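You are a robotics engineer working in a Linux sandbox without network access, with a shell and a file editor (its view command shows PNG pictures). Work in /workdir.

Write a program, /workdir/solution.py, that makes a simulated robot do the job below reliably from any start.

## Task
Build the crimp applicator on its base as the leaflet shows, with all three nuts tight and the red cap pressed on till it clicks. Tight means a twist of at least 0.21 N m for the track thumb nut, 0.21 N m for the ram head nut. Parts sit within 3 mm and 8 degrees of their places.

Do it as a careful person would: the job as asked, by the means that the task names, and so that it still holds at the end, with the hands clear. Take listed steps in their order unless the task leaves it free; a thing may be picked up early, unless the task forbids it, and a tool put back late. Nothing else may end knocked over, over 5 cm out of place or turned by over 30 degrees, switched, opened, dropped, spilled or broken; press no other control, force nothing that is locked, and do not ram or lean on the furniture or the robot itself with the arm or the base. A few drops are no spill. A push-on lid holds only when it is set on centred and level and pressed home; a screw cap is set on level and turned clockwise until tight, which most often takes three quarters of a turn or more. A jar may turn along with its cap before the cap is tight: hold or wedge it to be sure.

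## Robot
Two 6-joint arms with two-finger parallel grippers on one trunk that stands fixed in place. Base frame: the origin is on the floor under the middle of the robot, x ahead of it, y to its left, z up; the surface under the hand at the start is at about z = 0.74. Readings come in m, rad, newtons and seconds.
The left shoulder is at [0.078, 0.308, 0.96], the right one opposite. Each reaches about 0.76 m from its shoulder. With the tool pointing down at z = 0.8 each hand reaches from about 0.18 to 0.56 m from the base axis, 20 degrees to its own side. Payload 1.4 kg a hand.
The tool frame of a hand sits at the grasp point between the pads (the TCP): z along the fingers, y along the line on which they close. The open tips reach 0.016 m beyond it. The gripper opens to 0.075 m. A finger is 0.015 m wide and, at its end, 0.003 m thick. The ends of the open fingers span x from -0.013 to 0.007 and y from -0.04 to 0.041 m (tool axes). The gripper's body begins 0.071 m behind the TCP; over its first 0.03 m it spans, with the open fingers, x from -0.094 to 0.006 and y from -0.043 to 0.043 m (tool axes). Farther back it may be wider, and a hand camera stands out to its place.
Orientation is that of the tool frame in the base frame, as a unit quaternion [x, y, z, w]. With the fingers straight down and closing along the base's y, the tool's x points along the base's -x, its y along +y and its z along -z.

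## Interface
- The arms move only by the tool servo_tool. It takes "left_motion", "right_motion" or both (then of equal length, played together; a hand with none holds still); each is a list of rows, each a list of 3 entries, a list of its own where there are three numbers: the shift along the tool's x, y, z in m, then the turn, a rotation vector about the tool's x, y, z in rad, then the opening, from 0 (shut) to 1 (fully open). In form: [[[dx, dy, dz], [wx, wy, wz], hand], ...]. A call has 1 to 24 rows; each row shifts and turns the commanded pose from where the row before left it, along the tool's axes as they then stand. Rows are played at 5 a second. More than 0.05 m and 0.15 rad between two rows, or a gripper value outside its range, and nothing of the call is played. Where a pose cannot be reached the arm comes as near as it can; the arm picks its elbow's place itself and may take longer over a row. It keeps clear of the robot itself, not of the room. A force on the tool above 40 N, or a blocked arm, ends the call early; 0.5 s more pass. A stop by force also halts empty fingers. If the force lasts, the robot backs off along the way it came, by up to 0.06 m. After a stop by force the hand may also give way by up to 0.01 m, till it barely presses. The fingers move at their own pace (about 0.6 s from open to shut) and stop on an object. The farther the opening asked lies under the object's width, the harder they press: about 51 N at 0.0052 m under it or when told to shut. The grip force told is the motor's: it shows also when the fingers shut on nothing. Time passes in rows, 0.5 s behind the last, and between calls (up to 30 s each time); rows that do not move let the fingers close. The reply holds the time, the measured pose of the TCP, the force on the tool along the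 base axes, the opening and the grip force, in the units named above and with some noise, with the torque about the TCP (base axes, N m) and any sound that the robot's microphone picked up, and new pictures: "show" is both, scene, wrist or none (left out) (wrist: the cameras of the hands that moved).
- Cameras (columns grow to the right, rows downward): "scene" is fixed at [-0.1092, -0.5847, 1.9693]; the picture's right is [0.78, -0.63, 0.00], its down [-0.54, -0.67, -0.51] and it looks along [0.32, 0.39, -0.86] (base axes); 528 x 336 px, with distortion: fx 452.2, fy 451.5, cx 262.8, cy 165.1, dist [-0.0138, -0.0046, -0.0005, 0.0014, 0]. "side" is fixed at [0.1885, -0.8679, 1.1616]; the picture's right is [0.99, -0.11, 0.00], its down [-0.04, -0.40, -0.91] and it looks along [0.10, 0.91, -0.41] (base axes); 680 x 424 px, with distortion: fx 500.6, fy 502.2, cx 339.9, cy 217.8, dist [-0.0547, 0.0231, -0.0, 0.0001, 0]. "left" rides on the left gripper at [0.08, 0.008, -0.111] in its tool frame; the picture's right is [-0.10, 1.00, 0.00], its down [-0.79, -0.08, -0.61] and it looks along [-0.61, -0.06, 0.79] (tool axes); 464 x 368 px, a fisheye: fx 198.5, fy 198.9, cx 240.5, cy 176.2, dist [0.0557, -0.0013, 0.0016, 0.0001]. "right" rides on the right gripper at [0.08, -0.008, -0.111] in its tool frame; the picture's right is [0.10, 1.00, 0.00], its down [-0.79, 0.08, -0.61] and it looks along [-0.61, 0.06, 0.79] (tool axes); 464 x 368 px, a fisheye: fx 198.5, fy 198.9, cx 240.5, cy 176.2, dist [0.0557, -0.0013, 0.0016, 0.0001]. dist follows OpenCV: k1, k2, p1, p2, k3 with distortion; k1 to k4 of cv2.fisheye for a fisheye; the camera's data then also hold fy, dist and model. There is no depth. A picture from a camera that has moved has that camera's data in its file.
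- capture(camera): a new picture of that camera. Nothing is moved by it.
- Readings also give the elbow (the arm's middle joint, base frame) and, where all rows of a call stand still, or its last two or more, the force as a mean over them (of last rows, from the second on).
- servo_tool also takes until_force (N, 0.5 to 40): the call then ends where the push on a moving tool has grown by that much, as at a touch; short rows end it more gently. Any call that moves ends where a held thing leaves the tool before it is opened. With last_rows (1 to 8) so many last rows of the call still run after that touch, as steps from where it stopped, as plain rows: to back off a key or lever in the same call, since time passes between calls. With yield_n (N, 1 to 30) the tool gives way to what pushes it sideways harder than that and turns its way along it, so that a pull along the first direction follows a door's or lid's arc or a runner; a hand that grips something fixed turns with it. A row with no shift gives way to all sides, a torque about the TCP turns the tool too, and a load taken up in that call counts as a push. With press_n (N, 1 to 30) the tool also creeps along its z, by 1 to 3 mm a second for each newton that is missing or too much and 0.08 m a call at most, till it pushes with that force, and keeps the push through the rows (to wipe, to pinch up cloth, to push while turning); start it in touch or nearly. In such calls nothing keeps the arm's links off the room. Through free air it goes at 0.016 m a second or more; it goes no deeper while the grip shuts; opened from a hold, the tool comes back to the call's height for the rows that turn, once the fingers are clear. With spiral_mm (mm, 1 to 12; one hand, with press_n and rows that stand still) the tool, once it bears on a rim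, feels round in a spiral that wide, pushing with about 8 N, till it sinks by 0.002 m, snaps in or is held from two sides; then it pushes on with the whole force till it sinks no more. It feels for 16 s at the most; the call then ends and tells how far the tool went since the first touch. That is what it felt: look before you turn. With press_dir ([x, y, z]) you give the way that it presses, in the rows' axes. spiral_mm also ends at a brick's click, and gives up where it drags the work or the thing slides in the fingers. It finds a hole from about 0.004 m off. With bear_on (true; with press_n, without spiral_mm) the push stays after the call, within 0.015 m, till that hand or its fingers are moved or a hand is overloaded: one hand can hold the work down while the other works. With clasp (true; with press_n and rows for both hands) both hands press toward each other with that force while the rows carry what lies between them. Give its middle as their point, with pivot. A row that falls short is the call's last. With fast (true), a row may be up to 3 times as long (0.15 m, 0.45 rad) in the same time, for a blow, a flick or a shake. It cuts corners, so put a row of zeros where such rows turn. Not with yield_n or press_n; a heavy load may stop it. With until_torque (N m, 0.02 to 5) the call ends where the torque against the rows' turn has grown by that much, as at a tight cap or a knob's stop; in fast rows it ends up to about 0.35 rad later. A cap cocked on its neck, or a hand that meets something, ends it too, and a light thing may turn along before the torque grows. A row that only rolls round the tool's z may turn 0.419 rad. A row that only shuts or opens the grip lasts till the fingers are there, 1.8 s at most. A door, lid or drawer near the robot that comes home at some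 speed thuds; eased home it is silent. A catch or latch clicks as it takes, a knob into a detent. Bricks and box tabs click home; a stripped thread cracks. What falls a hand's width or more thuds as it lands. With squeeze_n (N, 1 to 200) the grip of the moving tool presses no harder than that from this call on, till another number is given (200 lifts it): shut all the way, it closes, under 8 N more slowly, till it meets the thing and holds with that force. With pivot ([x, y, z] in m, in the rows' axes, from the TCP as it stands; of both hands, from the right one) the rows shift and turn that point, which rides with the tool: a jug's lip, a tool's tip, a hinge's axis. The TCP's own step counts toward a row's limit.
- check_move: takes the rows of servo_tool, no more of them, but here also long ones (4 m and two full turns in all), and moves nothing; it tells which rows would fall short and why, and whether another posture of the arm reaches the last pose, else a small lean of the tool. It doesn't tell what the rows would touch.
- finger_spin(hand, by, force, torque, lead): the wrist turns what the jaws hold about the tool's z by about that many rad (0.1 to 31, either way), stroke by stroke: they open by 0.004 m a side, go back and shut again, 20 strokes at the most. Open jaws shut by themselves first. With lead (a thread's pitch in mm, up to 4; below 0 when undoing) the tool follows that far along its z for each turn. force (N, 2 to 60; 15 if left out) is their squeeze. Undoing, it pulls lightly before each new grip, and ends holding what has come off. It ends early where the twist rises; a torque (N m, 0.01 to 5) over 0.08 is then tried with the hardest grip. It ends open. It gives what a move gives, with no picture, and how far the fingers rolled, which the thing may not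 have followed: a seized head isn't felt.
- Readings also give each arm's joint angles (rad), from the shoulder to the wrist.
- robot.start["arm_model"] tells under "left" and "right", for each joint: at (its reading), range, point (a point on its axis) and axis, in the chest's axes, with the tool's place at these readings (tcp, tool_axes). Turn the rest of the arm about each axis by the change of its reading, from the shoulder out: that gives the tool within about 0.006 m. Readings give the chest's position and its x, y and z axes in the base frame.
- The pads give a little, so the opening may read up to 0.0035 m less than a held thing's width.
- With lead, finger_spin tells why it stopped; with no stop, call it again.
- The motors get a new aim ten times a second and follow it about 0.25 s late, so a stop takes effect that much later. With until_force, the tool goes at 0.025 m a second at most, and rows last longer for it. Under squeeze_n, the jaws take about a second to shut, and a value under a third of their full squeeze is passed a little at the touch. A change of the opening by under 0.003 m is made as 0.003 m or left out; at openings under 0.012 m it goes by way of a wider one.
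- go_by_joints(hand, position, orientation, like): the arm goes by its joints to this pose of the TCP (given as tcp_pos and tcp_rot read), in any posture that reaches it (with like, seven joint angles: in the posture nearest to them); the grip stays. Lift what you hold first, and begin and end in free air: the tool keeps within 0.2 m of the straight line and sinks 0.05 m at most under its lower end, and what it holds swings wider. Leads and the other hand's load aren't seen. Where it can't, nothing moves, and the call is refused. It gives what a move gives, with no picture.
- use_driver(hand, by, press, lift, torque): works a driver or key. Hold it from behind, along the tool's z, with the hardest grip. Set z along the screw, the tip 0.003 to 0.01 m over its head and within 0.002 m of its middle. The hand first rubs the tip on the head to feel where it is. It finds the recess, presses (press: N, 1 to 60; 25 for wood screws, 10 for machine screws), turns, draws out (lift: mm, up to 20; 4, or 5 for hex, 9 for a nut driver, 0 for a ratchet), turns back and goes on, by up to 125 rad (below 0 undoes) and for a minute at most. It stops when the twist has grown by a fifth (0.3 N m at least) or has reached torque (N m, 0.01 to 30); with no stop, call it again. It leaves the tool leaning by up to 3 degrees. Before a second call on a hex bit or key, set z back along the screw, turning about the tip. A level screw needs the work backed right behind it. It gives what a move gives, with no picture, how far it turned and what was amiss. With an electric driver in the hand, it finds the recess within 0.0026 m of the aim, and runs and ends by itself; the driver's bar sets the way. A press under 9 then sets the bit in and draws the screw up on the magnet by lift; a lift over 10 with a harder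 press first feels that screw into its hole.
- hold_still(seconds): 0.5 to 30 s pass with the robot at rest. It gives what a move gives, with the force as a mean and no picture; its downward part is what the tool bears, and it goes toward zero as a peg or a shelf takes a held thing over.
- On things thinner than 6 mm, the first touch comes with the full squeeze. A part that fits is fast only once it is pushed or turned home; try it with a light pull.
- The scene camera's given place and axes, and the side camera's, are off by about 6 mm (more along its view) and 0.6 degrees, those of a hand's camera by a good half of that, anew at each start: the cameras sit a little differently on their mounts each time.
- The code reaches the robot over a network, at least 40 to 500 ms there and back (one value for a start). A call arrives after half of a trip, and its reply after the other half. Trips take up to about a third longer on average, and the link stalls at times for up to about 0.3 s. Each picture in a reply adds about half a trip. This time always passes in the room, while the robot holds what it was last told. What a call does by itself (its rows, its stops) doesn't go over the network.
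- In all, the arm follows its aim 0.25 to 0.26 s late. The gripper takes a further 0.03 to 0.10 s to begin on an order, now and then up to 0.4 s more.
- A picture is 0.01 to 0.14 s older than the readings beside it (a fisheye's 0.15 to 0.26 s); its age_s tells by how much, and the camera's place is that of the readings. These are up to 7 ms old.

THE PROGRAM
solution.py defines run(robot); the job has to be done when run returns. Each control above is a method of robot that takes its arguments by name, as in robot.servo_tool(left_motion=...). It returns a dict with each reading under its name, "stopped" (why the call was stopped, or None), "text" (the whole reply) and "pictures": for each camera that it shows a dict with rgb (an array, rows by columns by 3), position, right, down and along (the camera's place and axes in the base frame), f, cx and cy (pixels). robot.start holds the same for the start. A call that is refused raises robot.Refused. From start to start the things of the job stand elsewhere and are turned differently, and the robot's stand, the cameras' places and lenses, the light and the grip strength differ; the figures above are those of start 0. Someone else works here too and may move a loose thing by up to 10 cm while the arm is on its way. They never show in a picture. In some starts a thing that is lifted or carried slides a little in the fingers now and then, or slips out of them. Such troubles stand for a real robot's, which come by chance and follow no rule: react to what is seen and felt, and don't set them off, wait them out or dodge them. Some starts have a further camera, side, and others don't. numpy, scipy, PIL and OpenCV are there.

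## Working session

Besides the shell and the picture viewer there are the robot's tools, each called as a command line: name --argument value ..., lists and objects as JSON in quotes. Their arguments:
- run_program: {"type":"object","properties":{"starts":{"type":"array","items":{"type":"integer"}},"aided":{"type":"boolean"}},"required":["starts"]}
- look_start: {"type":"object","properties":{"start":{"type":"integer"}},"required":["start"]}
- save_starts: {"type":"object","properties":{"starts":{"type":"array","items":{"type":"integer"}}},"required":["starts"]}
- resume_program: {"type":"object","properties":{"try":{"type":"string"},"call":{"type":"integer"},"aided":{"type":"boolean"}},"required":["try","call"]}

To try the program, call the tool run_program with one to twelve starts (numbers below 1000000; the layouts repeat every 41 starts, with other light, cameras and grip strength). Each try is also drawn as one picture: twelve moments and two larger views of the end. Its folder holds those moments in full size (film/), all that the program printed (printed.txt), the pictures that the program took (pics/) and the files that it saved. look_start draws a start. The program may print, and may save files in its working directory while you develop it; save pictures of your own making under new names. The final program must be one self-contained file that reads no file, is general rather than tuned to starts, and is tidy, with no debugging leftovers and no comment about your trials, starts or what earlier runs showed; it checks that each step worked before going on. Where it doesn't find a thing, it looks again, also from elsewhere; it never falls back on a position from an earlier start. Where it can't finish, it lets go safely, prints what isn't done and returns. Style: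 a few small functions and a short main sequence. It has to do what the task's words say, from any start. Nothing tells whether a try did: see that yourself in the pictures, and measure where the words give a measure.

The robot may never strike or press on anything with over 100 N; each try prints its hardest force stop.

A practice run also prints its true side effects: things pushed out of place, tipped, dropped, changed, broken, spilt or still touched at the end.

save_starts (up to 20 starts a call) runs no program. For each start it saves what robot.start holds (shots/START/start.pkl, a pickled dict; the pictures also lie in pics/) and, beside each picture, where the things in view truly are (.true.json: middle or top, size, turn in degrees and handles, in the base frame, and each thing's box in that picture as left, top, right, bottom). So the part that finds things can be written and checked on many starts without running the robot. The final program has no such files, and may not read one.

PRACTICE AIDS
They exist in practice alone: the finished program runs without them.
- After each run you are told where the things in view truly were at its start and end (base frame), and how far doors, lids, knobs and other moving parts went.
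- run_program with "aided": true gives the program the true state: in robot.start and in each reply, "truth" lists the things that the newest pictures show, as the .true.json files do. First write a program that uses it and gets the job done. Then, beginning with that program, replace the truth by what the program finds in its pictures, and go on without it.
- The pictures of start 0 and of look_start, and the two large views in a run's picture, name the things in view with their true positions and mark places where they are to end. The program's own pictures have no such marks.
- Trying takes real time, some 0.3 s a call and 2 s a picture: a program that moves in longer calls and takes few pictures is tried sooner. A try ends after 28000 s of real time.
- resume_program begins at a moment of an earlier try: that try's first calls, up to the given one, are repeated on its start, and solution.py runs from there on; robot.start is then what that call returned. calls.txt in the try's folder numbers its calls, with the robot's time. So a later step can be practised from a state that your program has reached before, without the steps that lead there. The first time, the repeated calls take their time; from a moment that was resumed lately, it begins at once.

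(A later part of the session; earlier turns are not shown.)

run_program --starts '[45,78,88,93,96,102,103,104,83,91]' --aided true

```text
start 45: the program ran to its end; ended at 2635 s after 931 calls; force stops 0; side effects: none; picture: runs/052_start45/film.png
truly, at the start (base frame, m): applicator base middle [0.432, 0.125, 0.778], turned -91.0 degrees; track spacer middle [0.289, 0.376, 0.756], turned -154.0 degrees; drag washer middle [0.345, 0.36, 0.752], turned -90.0 degrees; track spacer middle [0.269, 0.327, 0.756], turned -12.0 degrees; drag washer middle [0.323, 0.265, 0.749], turned -67.0 degrees; feed track middle [0.255, 0.456, 0.753], turned 175.0 degrees; strip guide middle [0.36, 0.455, 0.752], turned -90.0 degrees; pivot bush middle [0.477, 0.36, 0.754], turned -90.0 degrees; feed lever middle [0.455, 0.509, 0.753], turned 44.0 degrees; applicator ram middle [0.436, -0.075, 0.8], turned -90.0 degrees; wire anvil middle [0.359, 0.0, 0.749], turned 92.0 degrees; wire crimper middle [0.477, -0.165, 0.779], turned -90.0 degrees; insulation anvil middle [0.265, -0.178, 0.761], turned 60.0 degrees; insulation crimper middle [0.477, -0.235, 0.779], turned -90.0 degrees; wire dial middle [0.264, -0.073, 0.753], turned -17.0 degrees; insulation dial middle [0.316, -0.135, 0.753], turned 56.0 degrees
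truly, at the end (base frame, m): applicator base middle [0.432, 0.125, 0.778], turned -91.0 degrees; track spacer middle [0.418, 0.146, 0.766], turned -137.0 degrees; drag washer middle [0.345, 0.36, 0.752], turned -90.0 degrees; track spacer middle [0.418, 0.205, 0.766], turned 18.0 degrees; drag washer middle [0.323, 0.265, 0.749], turned -68.0 degrees; feed track middle [0.387, 0.167, 0.778], turned -77.0 degrees; strip guide middle [0.36, 0.455, 0.752], turned -90.0 degrees; pivot bush middle [0.468, 0.195, 0.764], turned 74.0 degrees; feed lever middle [0.468, 0.168, 0.775], turned -91.0 degrees; applicator ram middle [0.443, -0.074, 0.799], turned -91.0 degrees; wire anvil middle [0.428, 0.076, 0.773], turned -91.0 degrees; wire crimper middle [0.482, -0.164, 0.779], turned -91.0 degrees; insulation anvil middle [0.406, 0.075, 0.773], turned 90.0 degrees; insulation crimper middle [0.481, -0.235, 0.779], turned -91.0 degrees; wire dial middle [0.271, -0.069, 0.753], turned -17.0 degrees; insulation dial middle [0.322, -0.132, 0.753], turned 55.0 degrees
feed lever: test drop
feed track: test drop
feed track: the feed track is not where it was
feed track: the feed track is not where it was
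feed track: the feed track is not where it was
feed track: no grasp takes the feed track to its place
feed track: the feed track is not where it was
feed track: the feed track is not where it was
feed track: no grasp takes the feed track to its place
feed track: the feed track is not where it was
feed track: the feed track is not where it was
feed track: no grasp takes the feed track to its place
feed track: the feed track is not where it was
feed track: the feed track is not where it was
feed track: the fingers missed their hold
NOT DONE gave up on the feed track

start 78: the program ran to its end; ended at 2549 s after 1049 calls; force stops 1, the hardest at 40 N; side effects: none; picture: runs/052_start78/film.png
truly, at the start (base frame, m): applicator base middle [0.485, 0.02, 0.778], turned -90.0 degrees; track spacer middle [0.335, 0.26, 0.756], turned -90.0 degrees; drag washer middle [0.397, 0.243, 0.752], turned 79.0 degrees; track spacer middle [0.291, 0.175, 0.752], turned -166.0 degrees; drag washer middle [0.359, 0.185, 0.752], turned -70.0 degrees; feed track middle [0.292, 0.355, 0.751], turned 90.0 degrees; strip guide middle [0.41, 0.355, 0.752], turned -90.0 degrees; pivot bush middle [0.532, 0.205, 0.754], turned 174.0 degrees; feed lever middle [0.504, 0.34, 0.753], turned 4.0 degrees; applicator ram middle [0.486, -0.175, 0.8], turned -90.0 degrees; wire anvil middle [0.321, -0.177, 0.761], turned -50.0 degrees; wire crimper middle [0.527, -0.265, 0.779], turned -90.0 degrees; insulation anvil middle [0.282, -0.282, 0.753], turned 137.0 degrees; insulation crimper middle [0.527, -0.335, 0.779], turned -90.0 degrees; wire dial middle [0.384, -0.122, 0.751], turned -105.0 degrees; insulation dial middle [0.408, -0.19, 0.753], turned 18.0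 degrees
truly, at the end (base frame, m): applicator base middle [0.485, 0.02, 0.778], turned -90.0 degrees; track spacer middle [0.47, 0.04, 0.766], turned 150.0 degrees; drag washer middle [0.47, 0.1, 0.794], turned -109.0 degrees; track spacer middle [0.47, 0.1, 0.766], turned -13.0 degrees; drag washer middle [0.47, 0.039, 0.794], turned 102.0 degrees; feed track middle [0.469, 0.06, 0.779], turned -90.0 degrees; strip guide middle [0.47, 0.069, 0.786], turned 90.0 degrees; pivot bush middle [0.521, 0.09, 0.764], turned -40.0 degrees; feed lever middle [0.521, 0.063, 0.775], turned -90.0 degrees; applicator ram middle [0.49, -0.029, 0.824], turned -91.0 degrees; wire anvil middle [0.482, -0.03, 0.773], turned 90.0 degrees; wire crimper middle [0.482, -0.029, 0.827], turned -91.0 degrees; insulation anvil middle [0.46, -0.03, 0.773], turned -90.0 degrees; insulation crimper middle [0.46, -0.029, 0.827], turned -91.0 degrees; wire dial middle [0.516, -0.03, 0.847], turned 164.0 degrees; insulation dial middle [0.516, -0.029, 0.857], turned -146.0 degrees
insulation anvil: test drop
feed lever: the feed lever is not under the hand
feed lever: the feed lever is not where it was
feed track: the left arm was stopped
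drag washer: test drop
wire crimper: test drop
guard: test drop
guard: the guard has dropped into its seat
done

start 88: the program ran to its end; ended at 2615 s after 1080 calls; force stops 0; side effects: none; picture: runs/052_start88/film.png
truly, at the start (base frame, m): applicator base middle [0.485, 0.12, 0.778], turned -90.0 degrees; track spacer middle [0.279, 0.367, 0.75], turned 87.0 degrees; drag washer middle [0.394, 0.358, 0.752], turned -89.0 degrees; track spacer middle [0.497, 0.294, 0.756], turned -83.0 degrees; drag washer middle [0.395, 0.298, 0.752], turned -89.0 degrees; feed track middle [0.337, 0.452, 0.753], turned -89.0 degrees; strip guide middle [0.407, 0.454, 0.752], turned -89.0 degrees; pivot bush middle [0.619, 0.211, 0.746], turned -93.0 degrees; feed lever middle [0.497, 0.527, 0.753], turned -151.0 degrees; applicator ram middle [0.486, -0.075, 0.8], turned -90.0 degrees; wire anvil middle [0.402, -0.086, 0.761], turned 18.0 degrees; wire crimper middle [0.527, -0.165, 0.779], turned -90.0 degrees; insulation anvil middle [0.306, -0.266, 0.761], turned 5.0 degrees; insulation crimper middle [0.527, -0.235, 0.779], turned -90.0 degrees; wire dial middle [0.399, -0.028, 0.753], turned 146.0 degrees; insulation dial middle [0.413, -0.134, 0.753], turned 28.0 degrees
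truly, at the end (base frame, m): applicator base middle [0.485, 0.12, 0.778], turned -90.0 degrees; track spacer middle [0.47, 0.14, 0.766], turned -156.0 degrees; drag washer middle [0.47, 0.2, 0.794], turned -131.0 degrees; track spacer middle [0.469, 0.2, 0.766], turned -39.0 degrees; drag washer middle [0.47, 0.141, 0.794], turned -81.0 degrees; feed track middle [0.469, 0.16, 0.779], turned -90.0 degrees; strip guide middle [0.47, 0.171, 0.786], turned -90.0 degrees; pivot bush middle [0.52, 0.19, 0.764], turned -108.0 degrees; feed lever middle [0.521, 0.164, 0.775], turned -90.0 degrees; applicator ram middle [0.49, 0.071, 0.824], turned -91.0 degrees; wire anvil middle [0.482, 0.07, 0.773], turned 90.0 degrees; wire crimper middle [0.482, 0.071, 0.827], turned -91.0 degrees; insulation anvil middle [0.46, 0.07, 0.773], turned -90.0 degrees; insulation crimper middle [0.46, 0.072, 0.827], turned -91.0 degrees; wire dial middle [0.516, 0.07, 0.847], turned 91.0 degrees; insulation dial middle [0.517, 0.07, 0.857], turned -104.0 degrees
pivot bush: test drop
track spacer: the track spacer is not where it was
track spacer: the track spacer is not where it was
strip guide: test drop
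thumb nut: test drop
wire dial: test drop
guard: test drop
done

start 93: the program ran to its end; ended at 3474 s after 1326 calls; force stops 0; side effects: none; picture: runs/052_start93/film.png
truly, at the start (base frame, m): applicator base middle [0.425, 0.031, 0.778], turned -92.0 degrees; track spacer middle [0.285, 0.26, 0.756], turned -90.0 degrees; drag washer middle [0.345, 0.26, 0.752], turned -90.0 degrees; track spacer middle [0.24, 0.236, 0.752], turned 97.0 degrees; drag washer middle [0.345, 0.2, 0.752], turned -90.0 degrees; feed track middle [0.29, 0.355, 0.753], turned -90.0 degrees; strip guide middle [0.36, 0.355, 0.752], turned -90.0 degrees; pivot bush middle [0.477, 0.26, 0.754], turned -90.0 degrees; feed lever middle [0.464, 0.315, 0.753], turned 176.0 degrees; applicator ram middle [0.409, -0.194, 0.765], turned -90.0 degrees; wire anvil middle [0.356, -0.242, 0.761], turned 53.0 degrees; wire crimper middle [0.477, -0.265, 0.779], turned -90.0 degrees; insulation anvil middle [0.253, -0.328, 0.761], turned -173.0 degrees; insulation crimper middle [0.477, -0.335, 0.779], turned -90.0 degrees; wire dial middle [0.315, -0.179, 0.753], turned -49.0 degrees; insulation dial middle [0.308, -0.271, 0.753], turned -79.0 degrees
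truly, at the end (base frame, m): applicator base middle [0.425, 0.031, 0.778], turned -92.0 degrees; track spacer middle [0.413, 0.112, 0.766], turned -15.0 degrees; drag washer middle [0.412, 0.112, 0.794], turned -29.0 degrees; track spacer middle [0.41, 0.051, 0.766], turned 0.0 degrees; drag washer middle [0.41, 0.052, 0.794], turned 150.0 degrees; feed track middle [0.41, 0.071, 0.779], turned -92.0 degrees; strip guide middle [0.411, 0.081, 0.786], turned 87.0 degrees; pivot bush middle [0.463, 0.1, 0.764], turned 50.0 degrees; feed lever middle [0.462, 0.073, 0.775], turned -92.0 degrees; applicator ram middle [0.427, -0.019, 0.824], turned -94.0 degrees; wire anvil middle [0.419, -0.019, 0.773], turned 88.0 degrees; wire crimper middle [0.42, -0.019, 0.827], turned -94.0 degrees; insulation anvil middle [0.397, -0.018, 0.773], turned -92.0 degrees; insulation crimper middle [0.398, -0.017, 0.827], turned 86.0 degrees; wire dial middle [0.454, -0.02, 0.847], turned -156.0 degrees; insulation dial middle [0.454, -0.021, 0.857], turned -35.0 degrees
insulation anvil: the insulation anvil is not under the hand
insulation anvil: the insulation anvil is not where it was
feed lever: test drop
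red cap: the red cap is not to be seen
feed track: test drop
thumb nut: test drop
thumb nut: the left arm was stopped
insulation crimper: test drop
guard: test drop
guard: the right arm finds no clear way
guard: the right arm was stopped
guard: the right arm finds no clear way
guard: no grasp takes the guard to its place
guard: the right arm finds no clear way
head nut: the head nut is not under the hand
head nut: test drop
done

start 96: the program ran to its end; ended at 2503 s after 1134 calls; force stops 0; side effects: none; picture: runs/052_start96/film.png
truly, at the start (base frame, m): applicator base middle [0.485, 0.02, 0.778], turned -90.0 degrees; track spacer middle [0.304, 0.264, 0.756], turned -154.0 degrees; drag washer middle [0.395, 0.26, 0.752], turned -90.0 degrees; track spacer middle [0.379, 0.181, 0.756], turned 143.0 degrees; drag washer middle [0.383, 0.224, 0.752], turned -169.0 degrees; feed track middle [0.34, 0.355, 0.753], turned -90.0 degrees; strip guide middle [0.41, 0.355, 0.752], turned -90.0 degrees; pivot bush middle [0.527, 0.26, 0.754], turned -90.0 degrees; feed lever middle [0.47, 0.356, 0.753], turned -90.0 degrees; applicator ram middle [0.486, -0.175, 0.8], turned -90.0 degrees; wire anvil middle [0.459, -0.138, 0.761], turned 174.0 degrees; wire crimper middle [0.527, -0.265, 0.779], turned -90.0 degrees; insulation anvil middle [0.281, -0.354, 0.753], turned -176.0 degrees; insulation crimper middle [0.527, -0.335, 0.779], turned -90.0 degrees; wire dial middle [0.294, -0.157, 0.751], turned -57.0 degrees; insulation dial middle [0.373, -0.222, 0.753], turned 47.0 degrees
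truly, at the end (base frame, m): applicator base middle [0.485, 0.02, 0.778], turned -90.0 degrees; track spacer middle [0.47, 0.1, 0.766], turned -99.0 degrees; drag washer middle [0.469, 0.04, 0.794], turned 24.0 degrees; track spacer middle [0.47, 0.04, 0.766], turned 4.0 degrees; drag washer middle [0.469, 0.1, 0.794], turned -37.0 degrees; feed track middle [0.47, 0.06, 0.779], turned -90.0 degrees; strip guide middle [0.47, 0.07, 0.786], turned -90.0 degrees; pivot bush middle [0.521, 0.09, 0.764], turned 64.0 degrees; feed lever middle [0.52, 0.064, 0.775], turned -90.0 degrees; applicator ram middle [0.49, -0.029, 0.824], turned -91.0 degrees; wire anvil middle [0.482, -0.03, 0.773], turned -90.0 degrees; wire crimper middle [0.482, -0.03, 0.827], turned -91.0 degrees; insulation anvil middle [0.46, -0.03, 0.773], turned -90.0 degrees; insulation crimper middle [0.46, -0.029, 0.827], turned -91.0 degrees; wire dial middle [0.516, -0.029, 0.847], turned 103.0 degrees; insulation dial middle [0.516, -0.03, 0.857], turned -177.0 degrees
track spacer: test drop
track spacer: the track spacer is not where it was
strip guide: test drop
thumb nut: the left arm was stopped
thumb nut: test drop
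wire dial: test drop
guard: test drop
head nut: the head nut is not between the fingers
head nut: the head nut is not in its seat
done

start 102: the program ran to its end; ended at 1461 s after 699 calls; force stops 0; side effects: none; picture: runs/052_start102/film.png
truly, at the start (base frame, m): applicator base middle [0.485, -0.03, 0.778], turned -90.0 degrees; track spacer middle [0.291, 0.197, 0.752], turned 132.0 degrees; drag washer middle [0.395, 0.21, 0.752], turned -90.0 degrees; track spacer middle [0.507, 0.145, 0.756], turned -36.0 degrees; drag washer middle [0.52, 0.267, 0.752], turned 7.0 degrees; feed track middle [0.34, 0.305, 0.753], turned -90.0 degrees; strip guide middle [0.41, 0.305, 0.752], turned -90.0 degrees; pivot bush middle [0.527, 0.21, 0.754], turned -90.0 degrees; feed lever middle [0.447, 0.389, 0.749], turned -180.0 degrees; applicator ram middle [0.405, -0.219, 0.761], turned 155.0 degrees; wire anvil middle [0.416, -0.303, 0.761], turned 10.0 degrees; wire crimper middle [0.527, -0.315, 0.779], turned -90.0 degrees; insulation anvil middle [0.366, -0.458, 0.753], turned 145.0 degrees; insulation crimper middle [0.527, -0.385, 0.779], turned -90.0 degrees; wire dial middle [0.295, -0.31, 0.752], turned 77.0 degrees; insulation dial middle [0.356, -0.278, 0.753], turned -163.0 degrees
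truly, at the end (base frame, m): applicator base middle [0.485, -0.03, 0.778], turned -90.0 degrees; track spacer middle [0.47, -0.01, 0.766], turned 80.0 degrees; drag washer middle [0.396, 0.21, 0.752], turned -90.0 degrees; track spacer middle [0.469, 0.05, 0.766], turned 131.0 degrees; drag washer middle [0.521, 0.268, 0.752], turned 8.0 degrees; feed track middle [0.341, 0.305, 0.753], turned -90.0 degrees; strip guide middle [0.411, 0.305, 0.752], turned -90.0 degrees; pivot bush middle [0.521, 0.04, 0.764], turned -128.0 degrees; feed lever middle [0.521, 0.012, 0.775], turned -90.0 degrees; applicator ram middle [0.405, -0.219, 0.761], turned 155.0 degrees; wire anvil middle [0.482, -0.08, 0.773], turned 91.0 degrees; wire crimper middle [0.527, -0.315, 0.779], turned -90.0 degrees; insulation anvil middle [0.46, -0.08, 0.773], turned 88.0 degrees; insulation crimper middle [0.527, -0.385, 0.779], turned -90.0 degrees; wire dial middle [0.295, -0.31, 0.752], turned 77.0 degrees; insulation dial middle [0.356, -0.278, 0.753], turned -163.0 degrees
insulation anvil: test drop
insulation anvil: the left arm was stopped
red cap: test drop
red cap: the red cap does not click
red cap: the red cap does not click
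red cap: the red cap does not click
red cap: the red cap does not click
red cap: the red cap does not click
red cap: the red cap does not click
red cap: the red cap does not click
red cap: the red cap does not click
red cap: the red cap does not click
red cap: the red cap does not click
red cap: the red cap does not click
red cap: the red cap does not click
red cap: the red cap does not click
NOT DONE gave up on the red cap

start 103: the program ran to its end; ended at 379 s after 168 calls; force stops 0; side effects: ap bush is still touched; picture: runs/052_start103/film.png
truly, at the start (base frame, m): applicator base middle [0.535, -0.03, 0.778], turned -90.0 degrees; track spacer middle [0.408, 0.206, 0.756], turned 179.0 degrees; drag washer middle [0.506, 0.254, 0.752], turned -176.0 degrees; track spacer middle [0.418, 0.171, 0.756], turned -74.0 degrees; drag washer middle [0.487, 0.116, 0.75], turned 176.0 degrees; feed track middle [0.39, 0.305, 0.753], turned -90.0 degrees; strip guide middle [0.46, 0.305, 0.752], turned -90.0 degrees; pivot bush middle [0.577, 0.21, 0.754], turned -90.0 degrees; feed lever middle [0.59, 0.272, 0.753], turned -131.0 degrees; applicator ram middle [0.536, -0.225, 0.8], turned -90.0 degrees; wire anvil middle [0.442, -0.236, 0.761], turned 74.0 degrees; wire crimper middle [0.577, -0.315, 0.779], turned -90.0 degrees; insulation anvil middle [0.337, -0.343, 0.753], turned -46.0 degrees; insulation crimper middle [0.577, -0.385, 0.779], turned -90.0 degrees; wire dial middle [0.358, -0.23, 0.753], turned -13.0 degrees; insulation dial middle [0.452, -0.191, 0.753], turned -157.0 degrees
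truly, at the end (base frame, m): applicator base middle [0.535, -0.03, 0.778], turned -90.0 degrees; track spacer middle [0.408, 0.206, 0.756], turned 179.0 degrees; drag washer middle [0.506, 0.254, 0.752], turned -176.0 degrees; track spacer middle [0.418, 0.171, 0.756], turned -74.0 degrees; drag washer middle [0.487, 0.116, 0.75], turned 176.0 degrees; feed track middle [0.39, 0.305, 0.753], turned -90.0 degrees; strip guide middle [0.458, 0.305, 0.752], turned -86.0 degrees; pivot bush middle [0.286, 0.424, 1.0], turned -34.0 degrees; feed lever middle [0.59, 0.272, 0.753], turned -131.0 degrees; applicator ram middle [0.536, -0.225, 0.8], turned -90.0 degrees; wire anvil middle [0.442, -0.236, 0.761], turned 74.0 degrees; wire crimper middle [0.577, -0.315, 0.779], turned -90.0 degrees; insulation anvil middle [0.337, -0.343, 0.753], turned -46.0 degrees; insulation crimper middle [0.577, -0.385, 0.779], turned -90.0 degrees; wire dial middle [0.358, -0.23, 0.753], turned -13.0 degrees; insulation dial middle [0.452, -0.191, 0.753], turned -157.0 degrees
pivot bush: the base is not where it was
pivot bush: the left arm was stopped
pivot bush: the left arm can't reach there
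pivot bush: the left arm can't reach there
pivot bush: the left arm was stopped
pivot bush: the base is not where it was
pivot bush: the left arm was stopped
pivot bush: the left arm can't go straight there
pivot bush: the left arm was stopped
pivot bush: the base is not where it was
pivot bush: the left arm was stopped
pivot bush: the base is not where it was
pivot bush: the left arm was stopped
pivot bush: the base is not where it was
NOT DONE gave up on the pivot bush

start 104: the program ran to its end; ended at 2222 s after 969 calls; force stops 0; side effects: none; picture: runs/052_start104/film.png
truly, at the start (base frame, m): applicator base middle [0.485, -0.08, 0.778], turned -90.0 degrees; track spacer middle [0.287, 0.204, 0.748], turned -2.0 degrees; drag washer middle [0.406, 0.177, 0.752], turned 26.0 degrees; track spacer middle [0.314, 0.127, 0.756], turned 88.0 degrees; drag washer middle [0.37, 0.065, 0.749], turned -31.0 degrees; feed track middle [0.34, 0.255, 0.753], turned -90.0 degrees; strip guide middle [0.41, 0.255, 0.752], turned -90.0 degrees; pivot bush middle [0.598, 0.035, 0.746], turned 28.0 degrees; feed lever middle [0.458, 0.096, 0.753], turned -162.0 degrees; applicator ram middle [0.31, -0.247, 0.761], turned -169.0 degrees; wire anvil middle [0.496, -0.332, 0.761], turned 83.0 degrees; wire crimper middle [0.527, -0.365, 0.779], turned -90.0 degrees; insulation anvil middle [0.424, -0.387, 0.761], turned -108.0 degrees; insulation crimper middle [0.527, -0.435, 0.779], turned -90.0 degrees; wire dial middle [0.402, -0.246, 0.753], turned 177.0 degrees; insulation dial middle [0.303, -0.367, 0.753], turned 135.0 degrees
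truly, at the end (base frame, m): applicator base middle [0.485, -0.08, 0.778], turned -90.0 degrees; drag washer middle [0.47, 0.001, 0.794], turned 44.0 degrees; track spacer middle [0.469, -0.06, 0.766], turned 26.0 degrees; drag washer middle [0.47, -0.06, 0.794], turned -169.0 degrees; feed track middle [0.469, -0.041, 0.779], turned -90.0 degrees; strip guide middle [0.47, -0.029, 0.786], turned -90.0 degrees; pivot bush middle [0.521, -0.01, 0.764], turned 27.0 degrees; feed lever middle [0.521, -0.037, 0.775], turned -90.0 degrees; applicator ram middle [0.49, -0.13, 0.824], turned -89.0 degrees; wire anvil middle [0.482, -0.13, 0.773], turned 89.0 degrees; wire crimper middle [0.482, -0.13, 0.827], turned 91.0 degrees; insulation anvil middle [0.46, -0.13, 0.773], turned -90.0 degrees; insulation crimper middle [0.46, -0.13, 0.827], turned -89.0 degrees; wire dial middle [0.516, -0.13, 0.847], turned -127.0 degrees; insulation dial middle [0.516, -0.13, 0.857], turned 14.0 degrees; finger guard middle [0.438, -0.13, 0.793], turned 90.0 degrees
pivot bush: test drop
pivot bush: the pivot bush has dropped into its seat
track spacer: test drop
red cap: the red cap is not under the hand
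red cap: the red cap is not where it was
strip guide: test drop
strip guide: the strip guide has dropped into its seat
thumb nut: test drop
guard: test drop
done

start 83: the program ran to its end; ended at 2686 s after 1241 calls; force stops 0; side effects: none; picture: runs/052_start83/film.png
truly, at the start (base frame, m): applicator base middle [0.485, 0.07, 0.778], turned -90.0 degrees; track spacer middle [0.335, 0.31, 0.756], turned -90.0 degrees; drag washer middle [0.395, 0.31, 0.752], turned -90.0 degrees; track spacer middle [0.377, 0.21, 0.752], turned 23.0 degrees; drag washer middle [0.484, 0.23, 0.752], turned -103.0 degrees; feed track middle [0.34, 0.405, 0.753], turned -90.0 degrees; strip guide middle [0.41, 0.405, 0.752], turned -90.0 degrees; pivot bush middle [0.58, 0.18, 0.746], turned -12.0 degrees; feed lever middle [0.499, 0.382, 0.753], turned -5.0 degrees; applicator ram middle [0.308, -0.067, 0.758], turned -26.0 degrees; wire anvil middle [0.493, -0.191, 0.761], turned -22.0 degrees; wire crimper middle [0.527, -0.215, 0.779], turned -90.0 degrees; insulation anvil middle [0.281, -0.304, 0.753], turned -90.0 degrees; insulation crimper middle [0.527, -0.285, 0.779], turned -90.0 degrees; wire dial middle [0.337, -0.194, 0.753], turned 39.0 degrees; insulation dial middle [0.409, -0.175, 0.753], turned 119.0 degrees
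truly, at the end (base frame, m): applicator base middle [0.485, 0.07, 0.778], turned -90.0 degrees; track spacer middle [0.47, 0.15, 0.766], turned -13.0 degrees; drag washer middle [0.47, 0.15, 0.794], turned -81.0 degrees; track spacer middle [0.47, 0.09, 0.766], turned 75.0 degrees; drag washer middle [0.469, 0.09, 0.794], turned 69.0 degrees; feed track middle [0.47, 0.11, 0.779], turned -90.0 degrees; strip guide middle [0.47, 0.121, 0.786], turned 90.0 degrees; pivot bush middle [0.521, 0.14, 0.764], turned -13.0 degrees; feed lever middle [0.521, 0.113, 0.775], turned -90.0 degrees; applicator ram middle [0.489, 0.02, 0.824], turned -90.0 degrees; wire anvil middle [0.482, 0.02, 0.773], turned -89.0 degrees; wire crimper middle [0.481, 0.019, 0.826], turned -90.0 degrees; insulation anvil middle [0.46, 0.02, 0.773], turned -91.0 degrees; insulation crimper middle [0.459, 0.019, 0.826], turned -89.0 degrees; wire dial middle [0.516, 0.019, 0.847], turned 116.0 degrees; insulation dial middle [0.516, 0.02, 0.857], turned 83.0 degrees
wire anvil: test drop
insulation anvil: the insulation anvil is not where it was
track spacer: test drop
drag washer: test drop
ram: test drop
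ram: the right arm was stopped
insulation dial: test drop
guard: the right arm can't go straight there
guard: the guard is not where it was
guard: the guard does not go in
guard: the guard does not go in
guard: the guard does not go in
guard: the guard does not go in
guard: the guard does not go in
guard: the guard does not go in
guard: the guard does not go in
guard: the guard does not go in
guard: the guard does not go in
guard: the guard does not go in
guard: the guard does not go in
guard: the guard does not go in
NOT DONE gave up on the guard

start 91: the program ran to its end; ended at 2062 s after 916 calls; force stops 0; side effects: none; picture: runs/052_start91/film.png
truly, at the start (base frame, m): applicator base middle [0.585, -0.03, 0.778], turned -90.0 degrees; track spacer middle [0.418, 0.208, 0.756], turned -42.0 degrees; drag washer middle [0.495, 0.21, 0.752], turned -90.0 degrees; track spacer middle [0.496, 0.122, 0.756], turned 75.0 degrees; drag washer middle [0.394, 0.169, 0.749], turned -161.0 degrees; feed track middle [0.413, 0.281, 0.753], turned -156.0 degrees; strip guide middle [0.51, 0.305, 0.752], turned -90.0 degrees; pivot bush middle [0.627, 0.21, 0.754], turned -90.0 degrees; feed lever middle [0.39, 0.378, 0.749], turned -88.0 degrees; applicator ram middle [0.586, -0.225, 0.8], turned -90.0 degrees; wire anvil middle [0.498, -0.195, 0.761], turned -145.0 degrees; wire crimper middle [0.627, -0.315, 0.779], turned -90.0 degrees; insulation anvil middle [0.53, -0.349, 0.761], turned 42.0 degrees; insulation crimper middle [0.627, -0.385, 0.779], turned -90.0 degrees; wire dial middle [0.498, -0.245, 0.753], turned 67.0 degrees; insulation dial middle [0.396, -0.258, 0.752], turned 134.0 degrees
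truly, at the end (base frame, m): applicator base middle [0.585, -0.03, 0.778], turned -90.0 degrees; track spacer middle [0.57, -0.01, 0.766], turned -37.0 degrees; drag washer middle [0.57, 0.05, 0.794], turned -161.0 degrees; track spacer middle [0.57, 0.05, 0.766], turned 66.0 degrees; drag washer middle [0.57, -0.01, 0.794], turned 16.0 degrees; feed track middle [0.57, 0.01, 0.779], turned -90.0 degrees; strip guide middle [0.57, 0.02, 0.786], turned -90.0 degrees; pivot bush middle [0.621, 0.04, 0.764], turned -119.0 degrees; feed lever middle [0.621, 0.013, 0.775], turned -90.0 degrees; applicator ram middle [0.538, -0.187, 0.764], turned 73.0 degrees; wire anvil middle [0.582, -0.08, 0.773], turned -90.0 degrees; wire crimper middle [0.627, -0.315, 0.779], turned -90.0 degrees; insulation anvil middle [0.56, -0.08, 0.773], turned -90.0 degrees; insulation crimper middle [0.627, -0.385, 0.779], turned -90.0 degrees; wire dial middle [0.488, -0.252, 0.753], turned 57.0 degrees; insulation dial middle [0.396, -0.258, 0.751], turned 134.0 degrees
wire anvil: test drop
track spacer: test drop
ram: test drop
ram: no grasp takes the ram to its place
ram: no grasp takes the ram to its place
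ram: no grasp takes the ram to its place
ram: no grasp takes the ram to its place
ram: no grasp takes the ram to its place
ram: no grasp takes the ram to its place
ram: no grasp takes the ram to its place
ram: no grasp takes the ram to its place
ram: no grasp takes the ram to its place
ram: no grasp takes the ram to its place
ram: no grasp takes the ram to its place
ram: no grasp takes the ram to its place
ram: no grasp takes the ram to its place
NOT DONE gave up on the ram
```

```bash
cd /workdir; cut -c1-250 runs/052_start103/log.txt | head -90
```

```text
  10 search 0.411531243105718 0.48766268364288523 795 [ 0.51 -0.01  0.7 ]
  19 tuning from 264
  29 left fingers [-2.25  1.84  1.95 -1.44 -5.3  -5.58] 0.6304456966280233
  62 search 0.5050220578655861 0.5706834362399194 775 [ 0.54 -0.03  0.74]
  70 tuning from 190
  80 right fingers [-3.37 -3.52  1.54 -1.33 -1.15  4.15] 0.6423037144810179
 114 search 0.4087881762820338 0.4911917788219215 806 [ 0.54 -0.03  0.74]
 114 tuning from 119
 117 misses [0.85 0.37 1.34 1.89 0.67 1.02 0.38 0.7  1.21 1.95 1.28 1.21 1.35 1.56 0.87 0.74 0.48 0.73 0.33 0.67 0.26]
 117 CHECKPOINT start 49
 117 STEP 0 pivot bush attempt 0
 122 search 0.409966085010491 0.49697533082426265 801 [ 0.54 -0.03  0.74]
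 136 board 0.6428496245309137 [ 0.16  0.72 -0.    0.    0.    0.09]
 153 board 0.47674122948123815 [ 0.55 -0.95  0.03 -0.01 -0.   -0.09]
 206 parts pivot bush 0.85 [41,241] t4 | wire anvil 0.94 [-93,-209] t9 | insulation anvil 0.68 [-198,-314] t5 | feed lever 0.90 [53,304] t0 | track spacer 1.06 [-127,236] t6 | track spacer 1.01 [-117,200] t8 | red cap 1.05 [42,181] t0 | feed track 0.
 220   choices 30 [(1.49, 0.51, 0.87, 'f', 1), (1.43, 0.36, 0.78, 'L', 0), (1.12, 0.31, 0.51, 'L', 0), (1.11, 0.31, 0.5, 'L', 0)]
 220   examined pivot bush 0.51 like 0.87 170 moved 4.8 False TRUTH d [ 5.6 -3.6 -2.2] tilt 0/1
 222 plan pivot bush share 0.0 lean 0 5.4 [('left', 0, 3, 150.0, 0, [0.57, 0.03, 0.76], [0.0, 0.0, 1.0])]
 226   hover 0.63 like 0.88 86 [-1.96 -1.98 -0.39  0.17 -0.13  0.  ]
 227    reach [ 1.35  0.69  0.27  0.21  0.1  -0.05] [-1.5  0.6  0.8]
 228   shut [ 0.27  1.42  0.97 -0.16  0.02 -0.08] width 23.5 of 24.6
 229   held 0.5 like 0.63 68 [ 0.37 -0.24  0.05 -0.09 -0.26  0.01]
 230   lifted [ 0.57  0.59 33.58  0.1  -0.09  0.06] [ 0.3 -0.4 -1. ] w 23.5
 233   base first 0.05 0.07 0.06
 233   base 0.07 802 [-10.96  -1.13  -4.77   0.84   0.62   0.53]
 233 TROUBLE the base is not where it was 
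 233 STEP 0 pivot bush attempt 1
 235 stopped: stopped in row 11 (left hand): the arm was blocked; the commanded pose is now the measured one []
 235 TROUBLE the left arm was stopped 
 235 STEP 0 pivot bush attempt 2
 241 search 0.4231231634683442 0.5092819120254984 815 [ 0.54 -0.03  0.74]
 243   held 0.58 like 0.77 69 [ 0.04  0.01 -0.47  0.19  2.05 -0.11]
 245   not at rest [-0.01 -0.02  0.01 -0.72  0.01 -0.01]
 246   base first 0.17 0.39 0.32
 246   base 0.39 821 [ 6.39 -3.28  0.93 -0.19 -0.02  0.02]
 246   held 0.57 like 0.79 68 [-0.15 -0.13  0.31 -0.15 -1.74  0.07]
 246   TRUE error [ 0.21 -0.7   0.14]
 246 TROUBLE the left arm can't reach there 
 246 STEP 0 pivot bush attempt 3
 253 search 0.3997273297831329 0.49823918801208417 759 [ 0.55 -0.04  0.76]
 253 base moved [ 9.55 -9.17  0.    0.    0.   -0.1 ]
 255   not at rest [-0.01  0.01 -0.55  0.05  0.01  0.04]
 256   held 0.59 like 0.78 68 [ 0.07  0.08 -0.24  0.29  1.36 -0.15]
 258   not at rest [ 0.03  0.72 -0.12 -1.12 -0.02 -0.01]
 259   base first 0.17 0.41 0.17
 259   base 0.41 793 [-4.91  6.6  -3.04  0.29  0.78  0.06]
 259   held 0.61 like 0.76 68 [ 0.09 -0.04  0.34 -0.21 -1.25  0.12]
 259   TRUE error [ 4.4  -1.8   4.67]
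 261   not at rest [ 0.02  0.38  0.48 -0.61  0.01 -0.03]
 262   base first 0.15 0.39 0.37
 262   base 0.39 774 [ 6.77  1.44  1.82 -0.41 -0.18  0.09]
 262   held 0.53 like 0.76 69 [-0.05  0.03 -0.1   0.06 -0.15 -0.03]
 262   TRUE error [ 1.13 -0.13  0.06]
 262 TROUBLE the left arm can't reach there 
 262 STEP 0 pivot bush attempt 4
 264 stopped: stopped in row 11 (left hand): the arm was blocked; the commanded pose is now the measured one []
 264 TROUBLE the left arm was stopped 
 264 STEP 0 pivot bush attempt 5
 266   not at rest [-0.01  0.02 -0.62 -0.02 -0.    0.01]
 273 search 0.4216675257501911 0.5085016573969211 814 [ 0.54 -0.03  0.74]
 273 base moved [-9.45  9.7   0.    0.    0.    0.1 ]
 274   held 0.58 like 0.78 69 [ 0.01  0.05 -0.32  0.07  1.6  -0.03]
 277   not at rest [-0.06  1.42 -1.07  0.4  -0.02  0.03]
 278   base first 0.05 0.07 0.07
 278   base 0.07 699 [ 1.49  3.93 -0.23  0.09 -0.07 -0.47]
 278 TROUBLE the base is not where it was 
 278 STEP 0 pivot bush attempt 6
 280 stopped: stopped in row 12 (left hand): the arm was blocked; the commanded pose is now the measured one []
 281 TROUBLE the left arm was stopped 
 281 STEP 0 pivot bush attempt 7
 288 search 0.41203162233529744 0.5140731246383102 810 [ 0.54 -0.04  0.74]
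 290   held 0.61 like 0.80 68 [-0.01  0.01  0.03 -0.09  0.17  0.06]
 293   not at rest [ 0.   -0.03  0.83 -0.14 -0.02 -0.01]
 294   base first 0.26 0.4 0.26
 294   base 0.4 793 [ 3.   -2.22  1.2   0.05  0.08  0.05]
 294   held 0.59 like 0.74 68 [-0.12  0.    0.26 -0.08 -1.81  0.05]
 295   TRUE error [ 0.81 -0.11  0.16]
 296   not at rest [-0.01 -0.01  0.53 -0.09 -0.    0.03]
 298   base first 0.1 0.25 0.13
 298   base 0.25 793 [ 6.12 -3.45  2.1  -0.    0.43 -0.39]
 298   held 0.6 like 0.75 67 [ 0.03 -0.03  0.03  0.16  0.05 -0.1 ]
 298   TRUE error [ 2.09 -0.98 -0.87]
 300   peck aim [-0.01 -0.04  0.  ] got [ 1.84 -1.7  -0.06] h 0.1 F [-4.2  1.7  3.6]
 302   peck aim [-0.16 -0.02  0.  ] got [ 0.51 -0.15 -0.07] h -1.1 F [ 1.2 -0.8  4.1]
 304   peck aim [-1.01  0.23  0.  ] got [-14.02   6.91  -0.03] h -28.1 F [-4.9  1.8  0.5]
 304 TROUBLE the left arm can't go straight there 
 304 STEP 0 pivot bush attempt 8
 306 stopped: stopped in row 10 (left hand): the arm was blocked; the commanded pose is now the measured one []
 307 TROUBLE the left arm was stopped 
 307 STEP 0 pivot bush attempt 9
```

```bash
cd /workdir; cat src/f_calibrate.py
```

```text
# ---------------------------------------------------------------- finding the base and tuning the arms on it

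def top_view(view, xs, ys, height):
    """The picture laid flat on a level plane, rows along x; NaN where the plane is not seen."""
    points = np.stack(np.broadcast_arrays(xs[:, None], ys, height), -1)
    pixels = view.project(points)
    shown = view.within(pixels)
    shown[shown] = ~hidden(view.eye, points[shown], placed_planes(view.riders), -4 * MM)
    return np.where(shown[..., None], sample(view.image, pixels), np.nan)


def patches(views, shape, tint, low, high):
    """Poses at which the pictures show a patch of the tint like the shape's plate, the likeliest first."""
    cell = 4 * MM
    xs, ys = (np.arange(a, b, cell) for a, b in zip(low, high))
    greys = np.log(np.array([top_view(view, xs, ys, TABLE_Z + shape.corners[0][:, 2].max()) for view in views]) + 5) @ tint
    counts = np.isfinite(greys).sum(0)
    grey = np.nansum(greys, 0) / np.maximum(counts, 1)
    grey = np.where(counts, np.clip(grey - np.median(grey[counts > 0]), -0.1, 0.6), 0).astype(np.float32)
    grid = np.stack(np.meshgrid(*[np.arange(-55, 56) * cell] * 2, indexing="ij"), -1)
    found = []
    for yaw in np.arange(-30, 31, 3) * DEG:
        local = grid @ turn("z", yaw)[:2, :2]
        outside = [np.maximum(local - each.max(0)[:2], each.min(0)[:2] - local).max(-1) for each in shape.corners]
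        inner = (outside[0] < 0) & np.all([each > 8 * MM for each in outside[1:]], 0)
        outer = (outside[0] > 0) & (outside[0] < 25 * MM)
        scores = cv2.filter2D(grey, -1, inner / inner.sum() - 0.7 * outer / outer.sum(), borderType=cv2.BORDER_CONSTANT)
        i, j = np.unravel_index(scores.argmax(), scores.shape)
        found.append((scores.max(), shift(xs[i], ys[j], TABLE_Z) @ turn("z", yaw)))
    return [at for _, at in sorted(found, key=lambda item: -item[0])[:4]]


def fit_base(view, guesses, radius, seated=()):
    """The base's pose near one of the guesses, with the parts of the given steps on it."""
    def screens(at):
        return [(step.kind.shape, at @ step.seat) for step in seated]

    doubt, zooms = spread(15, 4), (0,) if radius < 15 else (-0.09, -0.045, 0, 0.045, 0.09)
    guesses = [pose(zoom * (guess[:3, 3] - view.eye)) @ guess for guess in guesses for zoom in zooms]
    starts = [view.slid(BASE, guess, radius, screens(guess)) for guess in guesses]
    fits = [fit(BASE, start, [view], doubt, screens(start), WIDE, view_error=spread(0.02, 0.01)) for start in starts]
    best = max(fits, key=lambda found: found.support)
    return fit(BASE, best.at, [view], doubt, screens(best.at), MEDIUM, view_error=spread(0.2, 0.07))


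def on_table(at):
    return shift(*at[:2, 3], TABLE_Z) @ turn("z", heading(at))


def tuning_postures(arm, base, things, count):
    """Postures, as unlike each other as can be, from which the camera has a good view of the base."""
    hands = lookouts(arm.sign)
    keep = (norm((hands @ arm.mount)[:, :3, 3] - base[:3, 3]) < 0.32) & (hands[:, 2, 3] > TABLE_Z + 0.15)
    hands = hands[keep & (hands[:, 2, 2] < -0.6) & (arm.sign * (hands[:, 1, 3] - base[1, 3]) < 0.08)][:1500]
    hands = hands[carry(hands, hand_with_camera(75).vertices)[..., 2].min(1) > TABLE_Z + 0.135]
    hands = hands[(arm.would_see(hands, carry(base, BASE.points[::25])).mean(1) > 0.85) & (arm.room(hands) > 0.03)]
    joints = arm.joints_for(hands)
    joints = joints[(joints[:, 2] > 0.7) & (arm.bulk(joints, things) >= 15 * MM)]
    chosen = [arm.joints]
    for _ in range(min(count, len(joints))):
        apart = norm((joints[:, None] - chosen) * [2, 2, 1.5, 1, 1.5, 0.6]).min(1)
        chosen.append(joints[apart.argmax()])
    note("tuning from", len(joints))
    return shortest_tour(chosen[0], chosen[1:])


def shortest_tour(start, postures):
    tour = [start]
    while postures:
        tour.append(postures.pop(int(np.argmin(norm(np.array(postures) - tour[-1])))))
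    return tour[1:]


def root(information):
    values, vectors = np.linalg.eigh((information + information.T) / 2)
    return (vectors * np.sqrt(np.maximum(values, 0))).T


def tune(sightings, fingers, base):
    """Sets the arms' tunings so that all their sightings agree on one level base. Returns it and the misses."""
    arms = [arm for arm in sightings if sightings[arm]]
    data = [[np.array(column) for column in zip(*sightings[arm])] for arm in arms]

    def level_base(values):
        return nudged(base, [values[0], values[1], 0, 0, 0, values[2]])

    def misses(values):
        for arm, tuning, (joints, slack, seen, _) in zip(arms, values[3:].reshape(-1, 30), data):
            cameras = arm.hand_at(joints, slack, tuning) @ nudged(arm.told_mount, tuning[24:])
            yield gap(cameras @ seen, level_base(values))

    def residuals(values):
        parts = [values[:3]]
        for arm, tuning, miss, (*_, weights) in zip(arms, values[3:].reshape(-1, 30), misses(values), data):
            at_work = np.array([-0.3 * arm.sign, 0.5, 1.4, 1.24, 0, 0])
            astray = gap(arm.hand_at(at_work, 0.0, tuning), raised(forward(arm.sign, at_work), 2 * MM))[:3]
            parts += [(tuning - USUAL_TUNING) / TUNING_DOUBT, astray / (2.4 * MM), (weights @ miss[..., None]).ravel()]
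            if arm in fingers:
                seen, weight = fingers[arm]
                parts.append(weight @ gap(nudged(arm.told_mount, tuning[24:]) @ seen, np.eye(4)))
        return np.concatenate(parts)

    values = least_squares(residuals, np.concatenate([np.zeros(3)] + [arm.tuning for arm in arms]), loss="soft_l1",
                           f_scale=2, x_scale=np.r_[0.01, 0.01, 0.02, np.tile(TUNING_DOUBT, len(arms))], ftol=1e-4).x
    for arm, tuning in zip(arms, values[3:].reshape(-1, 30)):
        arm.tuning = tuning
    return level_base(values), np.vstack(list(misses(values)))


def fit_fingers(arm, views):
    """The hand's pose in the camera's frame, from its fingers' edges, and how firmly they tell it."""
    shape, copies = hand_shape(75), [view.moved(arm.mount) for view in views]
    starts = [view.slid(shape, np.eye(4), 16, twists=(0,)) for view in copies[:3]]
    found = max((fit(shape, np.eye(4), copies, spread(3.5, 0.5), (), WIDE, start, spread(0.02, 0.01)) for start in starts),
                key=lambda found: found.support)
    note(arm.side, "fingers", gap(found.at, np.eye(4)) * 1e3, found.support)
    blur = inverse(np.eye(6) + found.information * spread(0.3, 0.2) ** 2) @ found.information
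    return inverse(arm.mount) @ found.at, root(blur)


def park(arm, things):
    goal = PARKED + [-0.45 * arm.sign, 0, 0, 0, 0, 0]
    if norm(arm.joints - goal) > 0.1:
        arm.travel(goal, things)


def search_base(arm, things, seated=(), guesses=()):
    """Looks for the base from high over the middle of the table. Returns the view and the fit."""
    for x, pitch, yaw in ((0.38, -24, 0), (0.42, -37, 0), (0.41, -24, 0.3), (0.35, -22, -0.3), (0.44, -34, 0.6)):
        hand = shift(x, -0.07 * arm.sign, 0.95) @ turn("z", yaw * arm.sign) @ turn("y", pitch * DEG) @ FINGERS_DOWN
        arm.travel(arm.joints_for(hand), things)
        view = arm.look()
        found = fit_base(view, [*guesses, *patches([view], BASE, (0, 0, -1), (0.22, -0.36), (0.8, 0.4))], 22, seated)
        note("search", found.support, found.likeness, found.count, found.at[:3, 3])
        if found.support > GOOD_BASE:
            return view, found
    raise Trouble("the base is not to be seen")


GOOD_BASE = 0.25


def calibrate(arms):
    """Tunes both arms on the base and returns its pose; starts afresh if the base is moved meanwhile."""
    room = [(TABLE, shift(z=TABLE_Z)), (TRUNK, np.eye(4))]
    for arm in arms:
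        arm.anchor(arm.aim)
        park(arm, room)
    for _ in range(4):
        sightings, fingers, base = {arm: [] for arm in arms}, {}, None
        for arm, count in ((arms[0], 9), (arms[1], 9), (arms[0], 0)):
            view, found = search_base(arm, room, guesses=[] if base is None else [base])
            base = on_table(found.at) if base is None else base
            things, views = room + [(BASE, base), (LEAFLET, base)], []
            for joints in [None] + tuning_postures(arm, base, things, count):
                if joints is not None:
                    arm.travel(joints, things)
                    view = arm.look()
                    found = fit_base(view, [base], 20 if len(views) < 5 else 8)
                note(arm.side, round(found.support, 2), found.count, gap(found.at, base) * 1e3) if found.support < 0.35 else None
                views.append(view)
                if found.support > GOOD_BASE:
                    sightings[arm].append((arm.joints, arm.slack, inverse(view.at) @ found.at, root(found.information)))
                    if len(views) == 3:
                        fingers[arm] = fit_fingers(arm, views)
                    base, misses = tune(sightings, fingers, base)
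            park(arm, things)
        for _ in range(2):
            if norm(misses[:, :3]).max() > 2.5 * MM:
                arm, number = [(arm, i) for arm in arms for i in range(len(sightings[arm]))][norm(misses[:, :3]).argmax()]
                note("outlier", arm.side, number, norm(misses[:, :3]).max())
                del sightings[arm][number]
                base, misses = tune(sightings, fingers, base)
        note("misses", norm(misses[:, :3]) * 1e3)
        if min(len(seen) for seen in sightings.values()) >= 8 and norm(misses[:, :3]).max() < 2.5 * MM:
            return base
    raise Trouble("the arms could not be tuned on the base")
```

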